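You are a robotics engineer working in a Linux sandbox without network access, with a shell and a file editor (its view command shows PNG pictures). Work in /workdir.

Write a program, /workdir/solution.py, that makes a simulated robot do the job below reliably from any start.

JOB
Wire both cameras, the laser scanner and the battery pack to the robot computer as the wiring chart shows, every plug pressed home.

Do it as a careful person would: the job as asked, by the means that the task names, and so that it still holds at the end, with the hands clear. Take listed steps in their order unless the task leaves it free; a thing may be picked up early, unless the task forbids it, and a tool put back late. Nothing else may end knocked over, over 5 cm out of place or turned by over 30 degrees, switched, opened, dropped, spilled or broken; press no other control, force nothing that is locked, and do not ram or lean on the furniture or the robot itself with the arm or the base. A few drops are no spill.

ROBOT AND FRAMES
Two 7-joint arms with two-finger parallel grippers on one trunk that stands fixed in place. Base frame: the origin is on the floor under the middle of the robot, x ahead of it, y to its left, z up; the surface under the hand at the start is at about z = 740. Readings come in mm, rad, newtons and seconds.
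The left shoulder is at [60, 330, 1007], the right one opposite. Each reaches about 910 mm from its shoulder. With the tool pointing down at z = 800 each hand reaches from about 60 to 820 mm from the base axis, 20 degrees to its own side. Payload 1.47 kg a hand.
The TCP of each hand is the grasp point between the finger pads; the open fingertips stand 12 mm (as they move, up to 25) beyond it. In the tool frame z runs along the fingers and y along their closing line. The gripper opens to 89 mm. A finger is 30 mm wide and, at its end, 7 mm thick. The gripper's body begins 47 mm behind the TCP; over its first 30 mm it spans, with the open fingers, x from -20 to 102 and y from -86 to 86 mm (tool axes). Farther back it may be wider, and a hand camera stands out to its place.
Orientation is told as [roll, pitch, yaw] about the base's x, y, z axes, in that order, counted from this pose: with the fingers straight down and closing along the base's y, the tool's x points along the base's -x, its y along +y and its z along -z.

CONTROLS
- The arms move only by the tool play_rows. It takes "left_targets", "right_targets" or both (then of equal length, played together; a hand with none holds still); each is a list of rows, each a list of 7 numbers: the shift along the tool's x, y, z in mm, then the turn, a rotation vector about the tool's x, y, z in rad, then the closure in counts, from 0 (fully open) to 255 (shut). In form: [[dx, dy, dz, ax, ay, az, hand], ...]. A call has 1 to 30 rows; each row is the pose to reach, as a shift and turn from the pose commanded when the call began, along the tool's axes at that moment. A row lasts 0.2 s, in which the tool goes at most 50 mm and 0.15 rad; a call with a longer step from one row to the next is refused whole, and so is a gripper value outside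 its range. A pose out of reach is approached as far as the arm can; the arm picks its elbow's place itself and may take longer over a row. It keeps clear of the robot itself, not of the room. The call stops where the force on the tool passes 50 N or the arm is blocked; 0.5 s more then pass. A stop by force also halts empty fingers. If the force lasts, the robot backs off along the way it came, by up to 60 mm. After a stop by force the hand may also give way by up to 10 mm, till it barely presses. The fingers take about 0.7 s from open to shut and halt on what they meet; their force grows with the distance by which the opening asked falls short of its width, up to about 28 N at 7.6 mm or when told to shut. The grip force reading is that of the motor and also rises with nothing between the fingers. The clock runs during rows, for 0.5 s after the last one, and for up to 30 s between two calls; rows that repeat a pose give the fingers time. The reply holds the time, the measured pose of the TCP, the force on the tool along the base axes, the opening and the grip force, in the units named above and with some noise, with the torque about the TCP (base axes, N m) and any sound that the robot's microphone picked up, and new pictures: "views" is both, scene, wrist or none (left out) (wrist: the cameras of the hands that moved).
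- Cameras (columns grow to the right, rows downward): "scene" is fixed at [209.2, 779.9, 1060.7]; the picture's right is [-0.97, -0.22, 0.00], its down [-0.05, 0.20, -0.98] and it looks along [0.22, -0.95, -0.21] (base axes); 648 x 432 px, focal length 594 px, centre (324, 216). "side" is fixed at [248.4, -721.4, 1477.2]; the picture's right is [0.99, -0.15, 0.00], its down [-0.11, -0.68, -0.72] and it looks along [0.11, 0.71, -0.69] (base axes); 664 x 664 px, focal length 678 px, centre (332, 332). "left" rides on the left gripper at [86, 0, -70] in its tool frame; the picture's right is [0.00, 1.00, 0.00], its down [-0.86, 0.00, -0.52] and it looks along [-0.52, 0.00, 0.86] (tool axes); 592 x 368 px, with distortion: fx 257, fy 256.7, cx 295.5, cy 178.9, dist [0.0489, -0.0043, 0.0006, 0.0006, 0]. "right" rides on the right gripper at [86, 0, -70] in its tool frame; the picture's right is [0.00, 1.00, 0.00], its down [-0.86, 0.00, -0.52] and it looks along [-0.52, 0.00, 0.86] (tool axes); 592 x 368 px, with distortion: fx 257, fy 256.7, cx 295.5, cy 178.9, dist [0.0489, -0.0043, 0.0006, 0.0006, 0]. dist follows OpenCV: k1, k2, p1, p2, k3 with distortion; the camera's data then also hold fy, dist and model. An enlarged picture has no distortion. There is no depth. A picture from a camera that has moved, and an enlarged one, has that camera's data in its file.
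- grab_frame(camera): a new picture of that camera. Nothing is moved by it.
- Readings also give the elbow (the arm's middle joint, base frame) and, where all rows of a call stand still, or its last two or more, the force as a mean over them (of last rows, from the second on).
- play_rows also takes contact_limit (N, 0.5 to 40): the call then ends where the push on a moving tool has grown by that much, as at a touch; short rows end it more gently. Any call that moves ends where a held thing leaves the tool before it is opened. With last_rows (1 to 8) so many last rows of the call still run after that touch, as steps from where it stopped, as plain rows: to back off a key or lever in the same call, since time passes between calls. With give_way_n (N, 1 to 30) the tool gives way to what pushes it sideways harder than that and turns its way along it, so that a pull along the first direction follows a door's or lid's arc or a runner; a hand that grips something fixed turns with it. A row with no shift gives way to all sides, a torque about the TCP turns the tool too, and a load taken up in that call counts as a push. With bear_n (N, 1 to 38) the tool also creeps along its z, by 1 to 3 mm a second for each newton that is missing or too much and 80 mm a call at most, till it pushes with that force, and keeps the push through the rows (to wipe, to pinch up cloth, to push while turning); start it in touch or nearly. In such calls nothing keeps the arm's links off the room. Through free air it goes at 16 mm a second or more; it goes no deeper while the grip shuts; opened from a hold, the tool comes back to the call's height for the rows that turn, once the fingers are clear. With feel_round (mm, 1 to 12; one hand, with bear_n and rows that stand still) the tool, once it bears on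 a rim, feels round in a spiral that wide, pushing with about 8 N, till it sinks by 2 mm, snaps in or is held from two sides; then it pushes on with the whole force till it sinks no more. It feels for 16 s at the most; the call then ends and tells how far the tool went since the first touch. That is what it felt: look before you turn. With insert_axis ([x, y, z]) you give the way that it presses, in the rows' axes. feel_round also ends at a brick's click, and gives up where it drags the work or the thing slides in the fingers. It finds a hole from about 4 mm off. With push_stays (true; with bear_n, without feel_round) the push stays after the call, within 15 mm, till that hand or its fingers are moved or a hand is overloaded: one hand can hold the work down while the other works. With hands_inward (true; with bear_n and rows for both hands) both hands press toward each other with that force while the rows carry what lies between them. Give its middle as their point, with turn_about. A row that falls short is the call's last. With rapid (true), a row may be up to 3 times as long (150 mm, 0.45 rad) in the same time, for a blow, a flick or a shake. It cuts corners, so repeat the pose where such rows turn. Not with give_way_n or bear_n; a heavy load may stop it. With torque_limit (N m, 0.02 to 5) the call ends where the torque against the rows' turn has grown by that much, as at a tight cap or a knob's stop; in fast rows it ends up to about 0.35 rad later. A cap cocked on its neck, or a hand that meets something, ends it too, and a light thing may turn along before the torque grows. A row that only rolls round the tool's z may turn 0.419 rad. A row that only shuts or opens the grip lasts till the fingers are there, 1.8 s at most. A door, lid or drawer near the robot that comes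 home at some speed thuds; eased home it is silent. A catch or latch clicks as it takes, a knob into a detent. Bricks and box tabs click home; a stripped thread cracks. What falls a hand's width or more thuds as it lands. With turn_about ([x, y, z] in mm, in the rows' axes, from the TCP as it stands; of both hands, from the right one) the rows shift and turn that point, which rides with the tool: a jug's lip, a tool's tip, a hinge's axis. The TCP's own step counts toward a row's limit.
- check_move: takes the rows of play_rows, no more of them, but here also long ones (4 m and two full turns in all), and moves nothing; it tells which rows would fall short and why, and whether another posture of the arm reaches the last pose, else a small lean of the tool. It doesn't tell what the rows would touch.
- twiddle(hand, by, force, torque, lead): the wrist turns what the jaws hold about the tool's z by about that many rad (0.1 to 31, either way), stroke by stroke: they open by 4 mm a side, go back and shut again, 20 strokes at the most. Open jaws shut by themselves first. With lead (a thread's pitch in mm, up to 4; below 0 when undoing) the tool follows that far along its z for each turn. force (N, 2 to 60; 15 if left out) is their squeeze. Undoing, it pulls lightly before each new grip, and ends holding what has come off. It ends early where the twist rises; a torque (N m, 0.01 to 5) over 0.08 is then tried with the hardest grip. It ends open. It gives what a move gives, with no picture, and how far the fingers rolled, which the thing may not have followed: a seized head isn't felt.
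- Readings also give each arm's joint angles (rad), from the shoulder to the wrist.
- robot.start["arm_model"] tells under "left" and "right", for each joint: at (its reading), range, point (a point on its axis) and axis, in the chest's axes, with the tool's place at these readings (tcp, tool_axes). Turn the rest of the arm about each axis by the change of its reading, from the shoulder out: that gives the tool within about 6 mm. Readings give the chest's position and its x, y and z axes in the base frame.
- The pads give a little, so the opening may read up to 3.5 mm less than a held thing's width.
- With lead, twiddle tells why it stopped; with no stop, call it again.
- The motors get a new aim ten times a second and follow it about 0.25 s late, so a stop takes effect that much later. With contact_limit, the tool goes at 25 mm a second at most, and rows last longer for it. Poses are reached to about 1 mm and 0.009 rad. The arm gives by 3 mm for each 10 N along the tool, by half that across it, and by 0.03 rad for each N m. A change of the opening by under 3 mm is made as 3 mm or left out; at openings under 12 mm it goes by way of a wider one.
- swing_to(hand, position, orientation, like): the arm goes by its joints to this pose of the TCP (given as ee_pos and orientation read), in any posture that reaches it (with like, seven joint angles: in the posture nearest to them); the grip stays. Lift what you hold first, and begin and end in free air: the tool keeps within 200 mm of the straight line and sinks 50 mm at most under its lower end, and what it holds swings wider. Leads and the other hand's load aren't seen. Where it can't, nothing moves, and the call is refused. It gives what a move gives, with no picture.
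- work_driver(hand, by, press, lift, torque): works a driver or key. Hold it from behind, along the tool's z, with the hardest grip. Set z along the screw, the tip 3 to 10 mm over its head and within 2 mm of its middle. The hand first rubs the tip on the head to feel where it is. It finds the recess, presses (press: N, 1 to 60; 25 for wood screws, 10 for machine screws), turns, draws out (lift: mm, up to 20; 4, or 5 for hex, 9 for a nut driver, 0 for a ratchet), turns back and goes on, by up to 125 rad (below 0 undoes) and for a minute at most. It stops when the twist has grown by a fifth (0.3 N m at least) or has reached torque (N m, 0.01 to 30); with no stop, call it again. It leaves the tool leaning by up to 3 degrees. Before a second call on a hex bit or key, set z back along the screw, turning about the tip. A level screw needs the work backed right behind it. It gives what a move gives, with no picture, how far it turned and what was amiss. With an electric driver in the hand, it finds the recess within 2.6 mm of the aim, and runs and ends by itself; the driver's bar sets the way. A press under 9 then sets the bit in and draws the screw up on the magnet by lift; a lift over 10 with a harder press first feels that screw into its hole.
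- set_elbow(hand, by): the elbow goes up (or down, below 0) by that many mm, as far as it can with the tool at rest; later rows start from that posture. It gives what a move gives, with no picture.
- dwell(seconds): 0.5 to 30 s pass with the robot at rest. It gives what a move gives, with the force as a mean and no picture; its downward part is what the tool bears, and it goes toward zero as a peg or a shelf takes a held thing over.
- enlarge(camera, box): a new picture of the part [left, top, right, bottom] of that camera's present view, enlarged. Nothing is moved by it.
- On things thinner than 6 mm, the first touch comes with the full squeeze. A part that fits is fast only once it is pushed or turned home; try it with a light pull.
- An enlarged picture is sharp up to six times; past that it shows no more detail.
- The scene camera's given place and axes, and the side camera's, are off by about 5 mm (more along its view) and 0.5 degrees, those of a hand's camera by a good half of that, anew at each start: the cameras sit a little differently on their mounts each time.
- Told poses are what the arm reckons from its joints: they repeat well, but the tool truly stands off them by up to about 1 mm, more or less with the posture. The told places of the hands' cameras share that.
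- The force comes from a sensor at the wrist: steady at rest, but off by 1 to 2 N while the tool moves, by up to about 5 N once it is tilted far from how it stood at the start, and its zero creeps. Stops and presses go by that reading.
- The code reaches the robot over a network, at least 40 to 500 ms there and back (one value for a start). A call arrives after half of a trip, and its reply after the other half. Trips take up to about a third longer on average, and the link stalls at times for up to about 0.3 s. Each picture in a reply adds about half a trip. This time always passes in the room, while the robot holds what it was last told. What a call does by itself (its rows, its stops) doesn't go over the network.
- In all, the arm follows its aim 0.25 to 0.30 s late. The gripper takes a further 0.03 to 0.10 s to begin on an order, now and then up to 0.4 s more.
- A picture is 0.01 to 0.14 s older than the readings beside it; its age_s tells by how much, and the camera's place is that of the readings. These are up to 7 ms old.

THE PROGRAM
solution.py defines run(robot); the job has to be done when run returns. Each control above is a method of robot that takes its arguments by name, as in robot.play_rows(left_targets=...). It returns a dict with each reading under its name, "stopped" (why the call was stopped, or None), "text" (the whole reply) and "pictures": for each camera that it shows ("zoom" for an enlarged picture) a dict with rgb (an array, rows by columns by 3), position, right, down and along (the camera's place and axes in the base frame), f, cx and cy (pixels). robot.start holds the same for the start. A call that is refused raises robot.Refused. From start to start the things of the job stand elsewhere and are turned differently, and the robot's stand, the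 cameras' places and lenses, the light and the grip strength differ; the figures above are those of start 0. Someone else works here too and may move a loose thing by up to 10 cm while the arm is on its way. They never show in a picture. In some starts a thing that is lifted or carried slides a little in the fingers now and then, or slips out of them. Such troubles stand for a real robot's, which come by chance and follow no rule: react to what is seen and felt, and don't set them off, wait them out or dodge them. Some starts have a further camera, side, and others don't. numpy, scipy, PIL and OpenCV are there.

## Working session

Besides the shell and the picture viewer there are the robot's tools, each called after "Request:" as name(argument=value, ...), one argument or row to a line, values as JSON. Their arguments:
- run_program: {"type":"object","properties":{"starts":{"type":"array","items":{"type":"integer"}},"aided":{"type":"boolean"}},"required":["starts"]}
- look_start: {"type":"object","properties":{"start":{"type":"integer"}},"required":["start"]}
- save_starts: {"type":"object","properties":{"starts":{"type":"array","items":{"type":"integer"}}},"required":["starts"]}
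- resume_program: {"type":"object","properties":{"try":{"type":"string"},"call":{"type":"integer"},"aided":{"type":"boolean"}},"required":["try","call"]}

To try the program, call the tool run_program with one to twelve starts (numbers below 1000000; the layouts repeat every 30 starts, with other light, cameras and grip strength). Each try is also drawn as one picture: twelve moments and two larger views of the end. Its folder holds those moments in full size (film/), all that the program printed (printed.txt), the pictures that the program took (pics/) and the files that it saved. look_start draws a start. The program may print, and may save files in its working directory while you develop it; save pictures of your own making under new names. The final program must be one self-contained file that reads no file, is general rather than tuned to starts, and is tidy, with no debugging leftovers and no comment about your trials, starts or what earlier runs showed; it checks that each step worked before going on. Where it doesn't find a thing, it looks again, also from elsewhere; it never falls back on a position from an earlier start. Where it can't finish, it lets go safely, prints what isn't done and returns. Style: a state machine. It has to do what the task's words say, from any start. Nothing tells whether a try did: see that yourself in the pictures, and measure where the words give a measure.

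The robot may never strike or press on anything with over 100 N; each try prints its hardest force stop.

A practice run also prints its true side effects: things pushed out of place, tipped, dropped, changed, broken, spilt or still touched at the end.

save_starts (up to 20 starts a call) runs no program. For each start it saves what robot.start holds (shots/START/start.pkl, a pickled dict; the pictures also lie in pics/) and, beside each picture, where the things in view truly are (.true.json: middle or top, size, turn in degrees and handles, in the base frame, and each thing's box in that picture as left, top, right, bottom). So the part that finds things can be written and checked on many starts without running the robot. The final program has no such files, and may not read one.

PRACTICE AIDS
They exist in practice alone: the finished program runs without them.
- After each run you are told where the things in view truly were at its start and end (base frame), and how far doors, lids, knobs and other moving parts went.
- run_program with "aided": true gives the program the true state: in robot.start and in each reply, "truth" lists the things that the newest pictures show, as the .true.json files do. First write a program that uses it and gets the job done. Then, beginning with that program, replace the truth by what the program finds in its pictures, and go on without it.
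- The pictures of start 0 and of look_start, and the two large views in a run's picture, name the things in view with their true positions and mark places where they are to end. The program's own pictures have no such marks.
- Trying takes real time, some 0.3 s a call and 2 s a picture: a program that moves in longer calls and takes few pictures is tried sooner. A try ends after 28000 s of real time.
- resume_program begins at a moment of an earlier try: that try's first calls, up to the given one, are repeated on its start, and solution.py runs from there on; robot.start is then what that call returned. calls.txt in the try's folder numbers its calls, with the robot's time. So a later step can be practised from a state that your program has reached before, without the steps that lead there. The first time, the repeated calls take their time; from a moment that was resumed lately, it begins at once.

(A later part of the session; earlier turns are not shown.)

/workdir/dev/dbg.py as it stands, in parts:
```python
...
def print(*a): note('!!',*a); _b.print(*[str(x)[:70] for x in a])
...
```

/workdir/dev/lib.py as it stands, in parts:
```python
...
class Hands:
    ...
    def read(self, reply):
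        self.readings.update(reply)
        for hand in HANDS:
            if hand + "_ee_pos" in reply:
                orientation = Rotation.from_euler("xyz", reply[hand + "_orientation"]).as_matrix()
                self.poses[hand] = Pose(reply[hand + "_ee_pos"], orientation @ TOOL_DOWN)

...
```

View /tmp/m2.png

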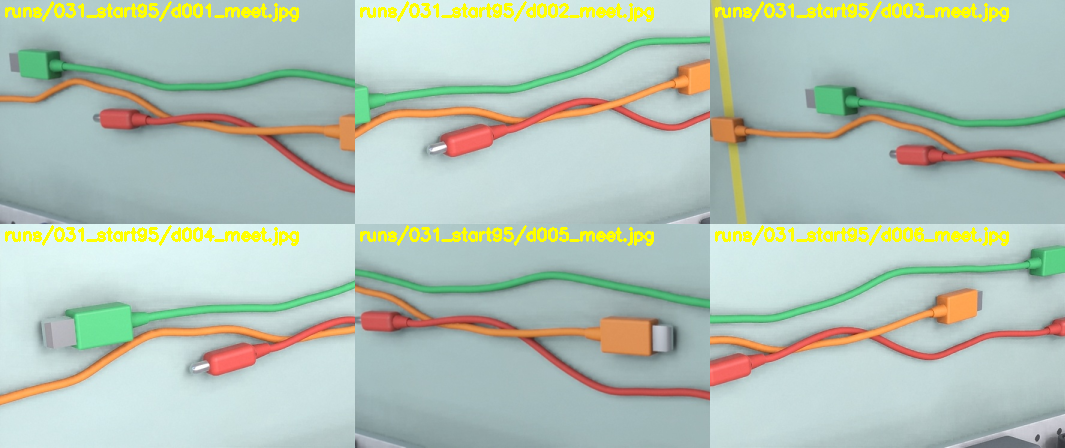

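```bash
cd /workdir && cat > dev/tw.py <<'EOF'
import glob,re,collections
seen=collections.defaultdict(list)
for d in sorted(glob.glob('/workdir/runs/0[1-3]*_start*')):
    try: L=open(d+'/log.txt').read().split('\n')
    except: continue
    if not any(l.startswith('UPPER') and l.endswith('of 4') for l in L): continue
    c=collections.Counter()
    for l in L:
        if l.startswith('UPPER'): break
        if l.startswith('  under'): c[tuple(x[0] for x in l.split()[1:3])]+=1
    n=len(open(d+'/calls.txt').readlines()); s=int(d.split('start')[1])
    seen[s%30].append(f"{d.split('/')[-1][:3]}:{s} n{n} "+','.join(f'{a}<{b}:{k}' for (a,b),k in c.items()))
for k in sorted(seen): print(k,' | '.join(seen[k][-3:]))
EOF
python dev/tw.py
```

```text
0 031:90 n408 
1 031:91 n491 
2 031:92 n370 
3 030:3 n840 r<g:4,o<p:2 | 031:93 n418 r<g:4,o<p:2
4 031:94 n948 
5 018:65 n816 r<o:7,o<r:8 | 030:5 n806 o<r:10,r<o:8 | 031:95 n943 r<o:4,o<r:6
6 018:66 n485 g<r:6,o<r:6 | 031:96 n481 g<r:6,o<r:6
7 018:67 n428  | 031:97 n423 
8 018:68 n523  | 031:98 n416 
9 018:69 n391 o<p:2 | 031:99 n490 o<p:2
10 018:70 n510  | 023:70 n380 
11 018:71 n376 
12 023:72 n575 p<o:2 | 030:12 n870 p<o:3
13 023:73 n383 o<p:2
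14 023:74 n395 
15 023:75 n407 o<g:4
16 023:76 n383 
17 023:77 n391 r<g:4 | 030:17 n1022 r<g:4
18 023:78 n370 
19 023:79 n455 o<g:4
20 024:80 n402 
21 023:51 n425  | 024:81 n559  | 030:21 n996 
22 024:82 n385 
23 024:83 n415 
24 024:84 n415 g<o:8,o<r:8
25 024:85 n515 
26 024:86 n444 
27 024:87 n438 o<g:2
28 024:88 n407 o<g:2
29 024:89 n588 o<p:2
```

```bash
cd /workdir; wc -l src/*; cat src/j_job.py
```

```text
   19 src/a_head.py
  114 src/b_geom.py
  132 src/c_arm.py
   49 src/d_hand.py
  162 src/e_rig.py
  370 src/f_plug.py
  418 src/g_plan.py
  124 src/h_hands.py
  631 src/j_job.py
 2019 total

# ---------------------------------------------------------------- the job

HITCHES_PER_LEAD = 14
PRESSES_PER_LEAD = 9
HOISTS_PER_LEAD = 2
MOST_STATES = 2500
CORD_GAP = 8.8
PAST_RIM = 3.3  # a tip that has sunk this far has found the hole
AT_LATCH = 5.7  # a plug no higher than this above its seat is well in the hole
SEATING_PUSH = 16.5
SEAT_TOLERANCE = 1.5

# Where the tip is set down to find the hole: toward the hand and across, from where the hole is seen.
PECKS = ((0, 0), (1.2, 0), (-1.2, 0), (0, 1.1), (0, -1.1),
         (0, 0), (2.4, 0), (-2.4, 0), (-1.2, -1.1), (1.2, 1.1),
         (-1.2, 1.1), (1.2, -1.1), (-3.6, 0), (3.6, 0), (0, -2.2), (0, 2.2))


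@dataclass
class Task:
    """One plug on its way into one socket; without a socket, a lead on its way to a better place."""
    lead: Lead
    socket: str
    plug: Pose
    hand: str
    plans: list
    leash: tuple            # a place, and how far from it the tool may go
    standing: bool = False  # whether the plug's tip is in the socket already
    outward: bool = False   # whether the lead is to be drawn out of the rig by it instead
    grasp: Grasp = None
    held: Pose = None       # the plug in the tool's frame
    entry: Entry = None
    hole: np.ndarray = None
    pecks: int = 0
    jams: int = 0

    def cost(self):
        """How awkward it is; the grasp itself counts twice."""
        return self.plans[0].cost + self.plans[0].option.cost


class Job:
    """The state machine: each state is a method that returns the next one, or None at the end."""

    def __init__(self, robot):
        self.hands = Hands(robot)
        self.rig = self.lead = self.task = None
        self.views, self.plugs = [], {}  # the latest look over the bench, and the leads' loose plugs in it
        self.home, self.inspected, self.pinched = set(), False, []
        self.hitches, self.tries, self.presses, self.hoists, self.doubted = (Counter() for _ in range(5))

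    def run(self):
        state = self.locate
        for _ in range(MOST_STATES):
            try:
                state = state()
            except Hitch as hitch:
                print(f"{state.__name__}: {hitch}")
                self.hitches[self.lead] += 1
                stuck = self.hitches[self.lead] > HITCHES_PER_LEAD + 3
                state = None if stuck or not self.rig else self.recover
            if state is None:
                break
        if self.task:
            self.let_go()
        missing = [name for name in SOCKETS if name not in self.home]
        print("Not done: no plug is home in " + ", ".join(missing) if missing else "All eight plugs are home.")

    # ---- looking

    def view(self, hand, points, margin):
        view = View(self.hands.enlarge(hand, points, margin), self.rig.mount_error(hand))
        tool = self.hands.pose(hand)
        view.covers = [hull(view, tool.apply(box))[1] for box in finger_boxes(self.hands.gap(hand))]
        return view

    def both_views(self, points, margin):
        return [self.view(hand, points, margin) for hand in HANDS]

    def bench_views(self):
        return self.both_views(self.rig.origin + [[x, y, BENCH] for x in (-300, 60) for y in (-300, 290)], 0)

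    def sight_sockets(self, hand, names, margin, reach):
        """Look at sockets, to know better where they are; returns the places of those seen."""
        picture = self.hands.enlarge(hand, [self.rig.socket(name) for name in names], margin)
        return self.rig.learn_sockets(picture, hand, [name for name in names if name not in self.home], reach)

    def standing_plug(self, lead, name, views):
        """The pose of the lead's plug if it stands in the named socket, else None."""
        socket = self.rig.socket(name)
        if not fills(views, lead, socket):
            return None
        return find_standing(self.both_views(socket + 20 * EZ, 36), lead, socket)

    def seen_empty(self, name):
        socket = self.rig.socket(name)
        return any(spot_socket(view, name, socket, 5) is not None for view in self.both_views(socket, 20))

    def seat_misses(self):
        """How far from their seats the plugs that snapped home are seen to stand, and which sockets look filled.

        A height that all the plugs share is put down to the cameras.
        """
        views, offsets, filled = self.bench_views(), {}, set()
        for lead in LEADS:
            for name in self.home.intersection(lead.sockets):
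                socket, plug = self.rig.socket(name), self.standing_plug(lead, name, views)
                if plug or self.seen_empty(name):
                    offsets[name] = plug.p - seated(lead, socket).p if plug else np.array([np.inf, np.inf, 0])
                if fills(views, lead, socket):
                    filled.add(name)
        level = np.median([0, 0] + [z for _, _, z in offsets.values()])
        return {name: np.hypot(max(z - level, 0), 0.35 * np.hypot(x, y)) for name, (x, y, z) in offsets.items()}, filled

    def loose_plugs(self, lead, views):
        """The poses of the lead's plugs that are not home, each with the socket that it stands in, if any."""
        found = [(self.standing_plug(lead, name, views), name) for name in self.free_sockets(lead)]
        found = [(plug, name) for plug, name in found if plug]
        known = [seated(lead, socket).p for socket in self.anchors(lead)] + [plug.p for plug, _ in found]
        for spot in thick_spots(views, lead, self.rig.origin, known):
            if len(known) < 2 and all(np.linalg.norm(spot - place) > 20 for place in known):
                plug = find_plug(self.both_views(spot, 45), lead, spot)
                if plug and all(np.linalg.norm(plug.p - place) > 9 for place in known):
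                    found.append((plug, None))
                    known.append(plug.p)
        return found

    def uppermost(self, leads):
        """Those of the leads over which the fewest others lie, from close looks at where they meet."""
        under = Counter()
        for patch in meetings(self.views, leads, self.rig.origin):
            for view in self.both_views(patch, 14):
                under.update(pair for pair in itertools.permutations(leads, 2) if lies_under(view, *pair, patch[0]))
        covers = {lead: sum(under[lead, other] > under[other, lead] for other in leads) for lead in leads}
        return [lead for lead in leads if covers[lead] == min(covers.values())]

    def measure_hold(self):
        """See how the plug sits in the fingers."""
        task, hands = self.task, self.hands
        self.check_grip()
        view = self.view(task.hand, (hands.pose(task.hand) * task.held).apply([[-24, 0, 0], task.lead.nose]), 8)
        tool = hands.pose(task.hand)
        pose, shares = fit_held(view, task.lead, tool * task.held, tool, hands.gap(task.hand))
        if shares[0] < 0.3:
            raise Hitch(f"the {task.lead.name} plug is not seen in the hand")
        task.held = tool.inverse() * pose

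    def check_grip(self):
        if self.hands.gap(self.task.hand) < 8:
            raise Hitch(f"the {self.lead.name} plug is not in the hand")

    def check_hold(self):
        self.measure_hold()
        if pad_touch(self.lead, self.task.held)[0] < 14:
            raise Hitch(f"the fingers have too little of the {self.lead.name} plug")

    # ---- planning

    def free_sockets(self, lead):
        return [name for name in lead.sockets if name not in self.home]

    def anchors(self, lead):
        return [self.rig.socket(name) for name in lead.sockets if name in self.home]

    def anchor(self):
        """The place in front of which this lead's loose plug lies best."""
        return (self.anchors(self.lead) or [self.rig.socket(self.lead.port)])[0]

    def leash(self, cord=np.inf):
        """A place, and how far from it the tool may go with this lead's plug or with so much of its cord."""
        for anchor in self.anchors(self.lead):
            return anchor + 38 * EZ, min(cord, 0.8 * self.lead.length) + 30
        return self.rig.origin, np.inf

    def ground(self, views=(), apart_from=None):
        """The height map, with the plugs that are home, and the other loose leads as the views show them."""
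        ground = Ground(self.rig.origin if self.rig else WORK_MIDDLE, self.home - {apart_from})
        for view in views:
            ground.add_cords(view, [lead for lead in LEADS if lead is not self.lead and self.free_sockets(lead)])
        return ground

    def plan_task(self):
        """The next of this lead's loose plugs and how to take it; None if there is no way."""
        lead, plugs, ground = self.lead, self.plugs[self.lead], self.ground(self.views)
        pairs = [(0, plug, name, True) for plug, name in plugs if name]
        if not pairs:
            pairs = [(trailing_cost(lead, plug, [other for other, _ in plugs if other is not plug], name, self.rig),
                      plug, name, False) for plug, _ in plugs for name in self.free_sockets(lead)]
        best, task = np.inf, None
        for cost, plug, name, standing in sorted(pairs, key=lambda pair: pair[0]):
            likely = laid_flat(lead, plug) or plug
            options = grasps(lead, likely, ground) if cost + 4 < best else []
            options = fit_for(lead, likely, options, self.rig.socket(name), ground)
            for hand in HANDS:
                planner = Planner(self.hands, hand, ground)
                varied = [replace(g, cost=g.cost + 3 * self.tries[name, hand, g.style[0]]) for g in options]
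                plans = planner.plans(varied) if standing else planner.grasp_plans(varied, self.leash())
                if plans and cost + plans[0].cost < best:
                    best, task = cost + plans[0].cost, Task(lead, name, plug, hand, plans, self.leash(), standing)
        return task

    def plan_fetch(self, views):
        """A spot, not tried before, by which to take this lead to a better place; None if there is no way."""
        lead, anchor, ground = self.lead, self.anchor(), self.ground(self.views)
        if any(name for _, name in self.plugs[lead]):
            return None
        plugs = [unrolled(lead, laid_flat(lead, plug) or plug) for plug, _ in self.plugs[lead]]
        spots = [(plug.shifted(-back * plug.R[:, 0]), radius, natural_reach(lead) - back)
                 for plug in plugs for back, radius in ((0, lead.half[2]), (18, THICK))]
        spots += [(spot, CORD_RADIUS, np.clip(np.linalg.norm(spot.p - anchor), 110, natural_reach(lead)))
                  for spot in cord_spots(views, lead, self.rig.origin, anchor)
                  if np.linalg.norm(spot.p - anchor) > 70 and all(np.linalg.norm(spot.p - p.p) > 30 for p in plugs)]
        tasks = []
        for spot, radius, reach in spots:
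            fresh = all(np.linalg.norm(spot.p - tried) > 9 for tried in self.pinched)
            if fresh and all(task.cost() > 24 for task in tasks):
                options = pinches(lead, spot, radius, anchor, reach, ground)
                leash = self.leash(max(np.linalg.norm(spot.p - anchor), reach) + 20 if radius < THICK else np.inf)
                found = {hand: Planner(self.hands, hand, ground).grasp_plans(options, leash) for hand in HANDS}
                tasks += [Task(lead, None, spot, hand, plans, leash) for hand, plans in found.items() if plans]
        return min(tasks, key=Task.cost, default=None)

    def plan_hoist(self):
        """How to take a plug of this lead, home or not, to draw the whole lead out by it; None if there is no way."""
        lead, tasks = self.lead, []
        ends = [(self.standing_plug(lead, name, self.views) or seated(lead, self.rig.socket(name)), name)
                for name in self.home.intersection(lead.sockets)]
        for plug, name in ends or self.plugs[lead]:
            ground = self.ground(self.views, apart_from=name)
            options = [Hoist(**vars(grasp)) for grasp in grasps(lead, laid_flat(lead, plug) or plug, ground)[:12]]
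            found = {hand: Planner(self.hands, hand, ground).plans(options) for hand in HANDS}
            tasks += [Task(lead, name or lead.port, plug, hand, plans, (plug.p, np.inf), outward=True)
                      for hand, plans in found.items() if plans]
        return min(tasks, key=Task.cost, default=None)

    def astray(self):
        """Whether a loose plug of this lead is not seen in front of the rig, so that its cord may be caught there."""
        in_front = [plug for plug, name in self.plugs[self.lead] if name or plug.p[0] < self.rig.origin[0] - 20]
        return len(in_front) < len(self.free_sockets(self.lead))

    def burden(self):
        """How awkward the planned task is, the more so the more often it has been tried."""
        return self.task.cost() + 12 * sum(self.tries.values()) if self.task else np.inf

    def too_awkward(self):
        """Whether the lead had better be laid out anew before a plug of it is taken."""
        return self.burden() > 29 + 4 * self.hitches[self.lead]

    # ---- moving

    def follow(self, hand, plans):
        """Swing the arm by the first of the plans that the robot accepts; returns that plan's option."""
        if not plans:
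            raise Hitch(f"the {hand} arm finds no way")
        plan = next((plan for plan in plans[:4] if self.hands.swing(hand, plan.postures[0])), None)
        for joints in plan.postures[1:] if plan else plans[0].postures:
            if not self.hands.swing(hand, joints):
                self.hands.trace(hand, joints)
        return (plan or plans[0]).option

    def go(self, hand, options, leash=None):
        """Swing the arm to the first place of the option that it reaches best."""
        return self.follow(hand, Planner(self.hands, hand, self.ground()).plans(options, leash, 2 * WORST_TOLL))

    def watch(self, *hands):
        for hand in hands:
            stand = watch_stand(self.rig.origin, hand)
            if np.linalg.norm(self.hands.pose(hand).p - stand.tool.p) > 25:
                self.go(hand, [stand])

    def look_aside(self):
        for hand in HANDS:
            self.go(hand, search_stands(self.rig.origin, hand))

    def aim(self, height):
        """The tool's pose that holds the plug so far above its seat."""
        task = self.task
        return seated(task.lead, task.hole + height * EZ, task.entry.heading) * task.held.inverse()

    def next_peck(self):
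        """The offset from the hole at which to try next."""
        task, away = self.task, self.task.entry.away()
        task.pecks += 1
        if task.pecks > len(PECKS):
            raise Hitch(f"the {task.lead.name} plug does not go into {task.socket}")
        return np.array(PECKS[task.pecks - 1]) @ [away, np.cross(EZ, away)]

    def height(self):
        """How far the plug in the hand stands above its seat."""
        task = self.task
< truncated lines 303-344 >
...irst pictures do not show it, look from other places."""
        origin = find_rig(self.hands.lenses.values())
        for shift in ([0, 0, 0], [-60, 70, 0], [60, -70, 0]):
            if origin is None:
                for hand in HANDS:
                    self.go(hand, [watch_stand(WORK_MIDDLE + shift, hand, 100)])
                pictures = [self.hands.enlarge(hand, WORK_MIDDLE + BENCH * EZ, 220) for hand in HANDS]
                origin = find_rig([View(picture) for picture in pictures])
        if origin is None:
            raise Hitch("the rig is not in sight")
        self.rig = Rig(origin)
        return self.calibrate

    def calibrate(self):
        """Look at the sockets and at the fingertips, which tells how the cameras really sit."""
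        hands, rig = self.hands, self.rig
        for hand in HANDS:
            hands.open_to(hand, SHOW_GAP)
            self.watch(hand)
        for hand in HANDS:
            self.sight_sockets(hand, SOCKETS, 30, 15)
        for hand in HANDS:
            self.go(hand, [Stand(looking(rig.origin + [x, SIDE[hand] * y, 960], rig.origin + [-70, 0, BENCH], -EX))
                           for x in (-110, -70) for y in (-30, 20, 70)])
            for _ in range(4):
                picture = hands.enlarge(hand, hands.pose(hand).apply(SHOWN_CORNERS), 12)
                if rig.learn_fingers(picture, hand, hands.pose(hand), SHOWN_CORNERS):
                    break
                hands.move(hand, hands.pose(hand).shifted([-12, 9 * SIDE[hand], 0]))
            self.sight_sockets(hand, [lead.port for lead in LEADS], 20, 9)
            self.watch(hand)
        return self.choose

    def choose(self):
        """Look over the bench and settle on the next plug: a lead begun comes first, then one on top."""
        self.lead = self.task = None
        loose = [lead for lead in LEADS if self.free_sockets(lead)
                 and self.hitches[lead] < HITCHES_PER_LEAD and self.presses[lead] < PRESSES_PER_LEAD]
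        if "pop" in self.hands.sounds or not (loose or self.inspected):
            return self.inspect
        if not loose:
            return None
        self.views, self.inspected = self.bench_views(), False
        ranks = {lead: (2 * self.hitches[lead] // HITCHES_PER_LEAD, not self.presses[lead]) for lead in loose}
        leads = self.uppermost([lead for lead in loose if ranks[lead] == min(ranks.values())])
        tasks = []
        for self.lead in leads:
            if all(task.cost() > 14 for task in tasks):
                self.plugs[self.lead] = self.loose_plugs(self.lead, self.views)
                tasks += filter(None, [self.plan_task()])
        self.task = min(tasks, key=Task.cost, default=None)
        self.lead = self.task.lead if self.task else leads[0]
        return self.search if self.too_awkward() or self.hitches[self.lead] and self.astray() else self.approach

    def inspect(self):
        """See that the plugs which snapped home are home still; where in doubt, also from elsewhere.

        After a pop, one of them is not.  One that has been pressed anew is judged less strictly.
        """
        misses, filled = self.seat_misses()
        if any(misses.get(name, np.inf) > 0.8 * SEAT_TOLERANCE for name in self.home):
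            self.look_aside()
            more, more_filled = self.seat_misses()
            self.watch(*HANDS)
            misses |= {name: (miss + misses.get(name, miss)) / 2 for name, miss in more.items()}
            filled |= more_filled
        doubts = {name: misses.get(name, 0.9 * SEAT_TOLERANCE if name in filled else np.inf) - 0.7 * self.doubted[name]
                  for name in self.home}
        limit = min(max(doubts.values(), default=0), SEAT_TOLERANCE) if "pop" in self.hands.sounds else SEAT_TOLERANCE
        self.doubted.update(name for name, doubt in doubts.items() if limit <= doubt < 2 * SEAT_TOLERANCE)
        self.home = {name for name, doubt in doubts.items() if doubt < limit}
        self.hands.sounds.discard("pop")
        self.inspected = True
        return self.choose

    def search(self):
        """Look at a lead from other places; if it has gone astray or is hard to take, plan to lay it out better."""
        lead = self.lead
        self.look_aside()
        views = self.bench_views()
        self.plugs[lead] = max(self.loose_plugs(lead, views), self.plugs[lead], key=len)
        self.watch(*HANDS)
        self.hitches[lead] += 1
        may_hoist = self.hoists[lead] < HOISTS_PER_LEAD
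        self.task = self.plan_hoist() if may_hoist and (self.astray() or self.hitches[lead] > 5) else None
        if not self.task:
            self.task = self.plan_task()
            fetch = self.too_awkward() and self.plan_fetch(views + self.views)
            self.task = fetch if fetch and fetch.cost() < self.burden() else self.task
        if not self.task:
            raise Hitch(f"the {lead.name} lead cannot be taken anywhere")
        return self.approach if self.task.socket else self.fetch

    def fetch(self):
        """Pinch a lead that lies badly and lift it."""
        task, hands = self.task, self.hands
        self.pinched.append(task.plug.p)
        task.grasp = grasp = self.follow(task.hand, task.plans)
        hands.open_to(task.hand, grasp.gap)
        hands.move(task.hand, grasp.tool.shifted(32 * grasp.back), grasp.tool.shifted(12 * grasp.back))
        hands.slide(task.hand, grasp.tool, stride=3, contact_limit=5)
        hands.shut(task.hand)
        if hands.gap(task.hand) < 1.5:
            raise Hitch(f"the fingers did not shut on the {task.lead.name} lead")
        hands.slide(task.hand, Pose(grasp.path()[3], grasp.tool.R), stride=12, contact_limit=7)
        return self.lay_down

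    def approach(self):
        """Bring the hand close over the plug and look at it once more."""
        task, hands = self.task, self.hands
        lead, hand = task.lead, task.hand
        hands.open_to(hand, task.plans[0].option.gap)
        planned = self.follow(hand, task.plans)
        self.tries[task.socket, hand, planned.style[0]] += 1
        hands.move(hand, Pose(planned.path()[1], planned.tool.R))
        close = self.view(hand, task.plug.p, 36)
        plug, shares = fit_near(close, lead, task.plug)
        if shares[0] < 0.6:
            raise Hitch(f"the {lead.name} plug is no longer where it was")

        def change(grasp):
            return angle_between(grasp.tool.R, planned.tool.R)

        ground = self.ground([close], apart_from=task.socket)
        options = [g for g in grasps(lead, plug, ground) if change(g) < 0.5 and g.cost < planned.cost + 7]
        if not options:
            raise Hitch(f"there is no room to take the {lead.name} plug from here")
        task.plug, task.grasp = plug, min(options, key=lambda grasp: grasp.cost + (change(grasp) / 0.1) ** 2)
        return self.take

    def take(self):
        """Lower the fingers round the plug, shut them and lift it, unless it stands in its socket."""
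        task, hands = self.task, self.hands
        lead, hand, grasp = task.lead, task.hand, task.grasp
        hands.sounds.discard("snap")
        hands.move(hand, grasp.tool.shifted(28 * grasp.back), grasp.tool.shifted(14 * grasp.back))
        if hands.slide(hand, grasp.tool, stride=3, contact_limit=6) > 3.5:
            raise Hitch(f"the fingers met something over the {lead.name} plug")
        task.held, task.hole = squared(lead, hands.pose(hand).inverse() * task.plug), self.rig.socket(task.socket)
        hands.shut(hand)
        self.check_grip()
        if task.outward:
            return self.hoist
        if task.standing:
            task.entry = Entry(np.arctan2(task.plug.R[0, 1], -task.plug.R[1, 1]), hands.pose(hand), 0)
            return self.press if task.plug.R[2, 0] < -0.99 else self.back_out
        hands.move(hand, grasp.tool.shifted(10 * EZ), Pose(grasp.path()[3], grasp.tool.R), stride=16)
        self.check_hold()
        return self.carry

    def carry(self):
        """Turn the plug nose down, bring it over its socket and look at that, if need be from higher up."""
        task = self.task
        self.lift_from_socket()
        task.entry = self.go(task.hand, entries(task.lead, task.held, task.hole, self.ground()), task.leash)
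        for height in (45, 68):
            self.hands.move(task.hand, self.aim(height))
            seen = self.sight_sockets(task.hand, [task.socket], 20, 9)
            if seen:
                break
        task.hole = np.array([*seen.get(task.socket, task.hole)[:2], self.rig.socket(task.socket)[2]])
        return self.align

    def align(self):
        """Bring the plug near its socket and see how it sits in the hand now."""
        task, hands = self.task, self.hands
        hands.move(task.hand, self.aim(task.lead.depth + 16))
        self.check_hold()
        if angle_between(self.aim(0).R, hands.pose(task.hand).R) > 0.45:
            self.next_peck()
            return self.carry
        hands.move(task.hand, self.aim(task.lead.depth + 10), stride=5)
        return self.probe

    def probe(self):
        """Set the plug's tip just over the next place where the hole may be."""
        task = self.task
        self.hands.move(task.hand, self.aim(task.lead.depth + 2.5).shifted(self.next_peck()), stride=4)
        return self.press

    def press(self):
        """Push the plug down till it snaps home, stands on the rim, jams or slips in the fingers.

        A jammed plug is eased and pressed again while the fingers have room to follow it.
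        """
        task, hands = self.task, self.hands
        heights, on_rim = [], task.lead.depth - PAST_RIM
        for force in self.pushes():
            self.check_grip()
            heights.append(self.height())
            stalled = heights[-1] > AT_LATCH and force > 10 + 2 * (heights[0] - heights[-1])
            if stalled and heights[-1] > on_rim:
                return self.back_out
            if stalled or force > 22 + 2 * min(task.jams, 2) or heights[-1] < 2:
                break
        if "snap" in hands.sounds:
            self.home.add(task.socket)
            return self.release
        hands.slide(task.hand, hands.pose(task.hand))
        self.measure_hold()
        task.jams += 1
        room = lowest_corner(hands.pose(task.hand))[2] - task.hole[2]
        if "snap" in hands.sounds or task.jams % 3 and 2 < self.height() < min(on_rim, room):
            return self.press
        return self.push_home if self.in_hole() else self.back_out

    def push_home(self):
        """Push a stiff plug home with the fingertips on the back of its body, either side of the cord."""
        task, hands = self.task, self.hands
        tool = hands.pose(task.hand)
        plug = tool * task.held
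        hands.open_to(task.hand, hands.gap(task.hand) + 5)
        hands.move(task.hand, tool.shifted(plug.p + (task.lead.half[0] + 3) * EZ - lowest_corner(tool)), stride=7)
        hands.open_to(task.hand, CORD_GAP)
        task.held = hands.pose(task.hand).inverse() * plug.shifted(3 * EZ)
        firm = any(force > 34 or self.height() < -3 for force in self.pushes())
        if "snap" in hands.sounds or firm and abs(self.height()) < 2.5:
            self.home.add(task.socket)
        return self.release

    def back_out(self):
        """Lift a plug that stands on the rim or askew; now and then it is lined up anew."""
        task, hands = self.task, self.hands
        rise = max(task.lead.depth + 2.5 - self.height(), 2.5)
        heard_before = set(hands.sounds)
        hands.move(task.hand, hands.pose(task.hand).shifted(rise * EZ), stride=5)
        hands.sounds = heard_before
        return self.align if task.pecks % 5 == 0 or rise > 5.5 else self.probe

    def release(self):
        """Let go of the plug in its socket and draw the hand away."""
        task, hands = self.task, self.hands
        gap = span(task.lead, task.held.R, EY) + 5
        task.held, task.entry.tool = None, hands.pose(task.hand)
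        self.presses[task.lead] += 1
        self.tries.clear()
        hands.slide(task.hand, task.entry.tool)
        hands.open_to(task.hand, gap)
        aside, above = (Pose(place, task.entry.tool.R) for place in task.entry.path()[3:])
        hands.move(task.hand, aside, above, stride=14)
        if task.socket not in self.home:
            raise Hitch(f"the {task.lead.name} plug did not snap home in {task.socket}")
        self.watch(task.hand)
        return self.choose

    def hoist(self):
        """Lift a plug, out of its socket if need be, till the whole lead hangs free; at a snag, try to one side."""
        task, hands = self.task, self.hands
        tool = hands.pose(task.hand)
        out, away, *_, top = (Pose(place, tool.R) for place in hoisting(tool))
        self.home.discard(task.socket)
        self.hoists[task.lead] += 1
        self.hitches[task.lead], self.pinched = 0, []
        hands.slide(task.hand, out, stride=3)
        hands.sounds.discard("pop")
        hands.slide(task.hand, away, stride=12, contact_limit=12)
        for aside in (0, 90, -90):
            if hands.slide(task.hand, top.shifted(aside * EY), contact_limit=10) < 40:
                break
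            hands.slide(task.hand, hands.pose(task.hand).shifted(-30 * EZ))
        self.measure_hold()
        task.socket, task.grasp.onward = None, spreads(task.lead, task.held, self.ground(self.views))
        return self.lay_down

    def lay_down(self):
        """Put what is in the hand on the bench where it is easy to take; failing that, back where it was."""
        task, hands = self.task, self.hands
        held, options, task.held = task.held, task.grasp.onward, None
        self.tries.clear()
        self.lift_from_socket()
        if task.socket:
            options = rests(task.lead, held, self.anchor(), natural_reach(task.lead), self.ground(self.views))
        rest = self.go(task.hand, [*options, Rest(task.grasp.tool.shifted(2 * EZ), 60)], task.leash)
        hands.move(task.hand, rest.tool.shifted(25 * EZ))
        hands.slide(task.hand, rest.tool, stride=5, contact_limit=5)
        return self.withdraw

    def recover(self):
        """After a hitch: leave a plug that is in its socket there, and lay down one that is not."""
        task = self.task
        if not (task and task.held and self.hands.gap(task.hand) > 8):
            return self.withdraw
        return self.release if task.entry and self.in_hole() else self.lay_down

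    def withdraw(self):
        """Let go, lift the hands clear and go back to look over the bench."""
        if self.task:
            self.let_go()
        for hand in HANDS:
            pose = self.hands.pose(hand)
            if pose.p[2] < TRAVEL_LEVEL + 60:
                back = pose.shifted(10 * EZ - (110 if pose.R[0, 2] > 0.6 else 30) * pose.R[:, 2])
                self.hands.slide(hand, back, back.shifted(max(TRAVEL_LEVEL + 30 - back.p[2], 20) * EZ))
            self.watch(hand)
        return self.choose


def run(robot):
    Job(robot).run()
```

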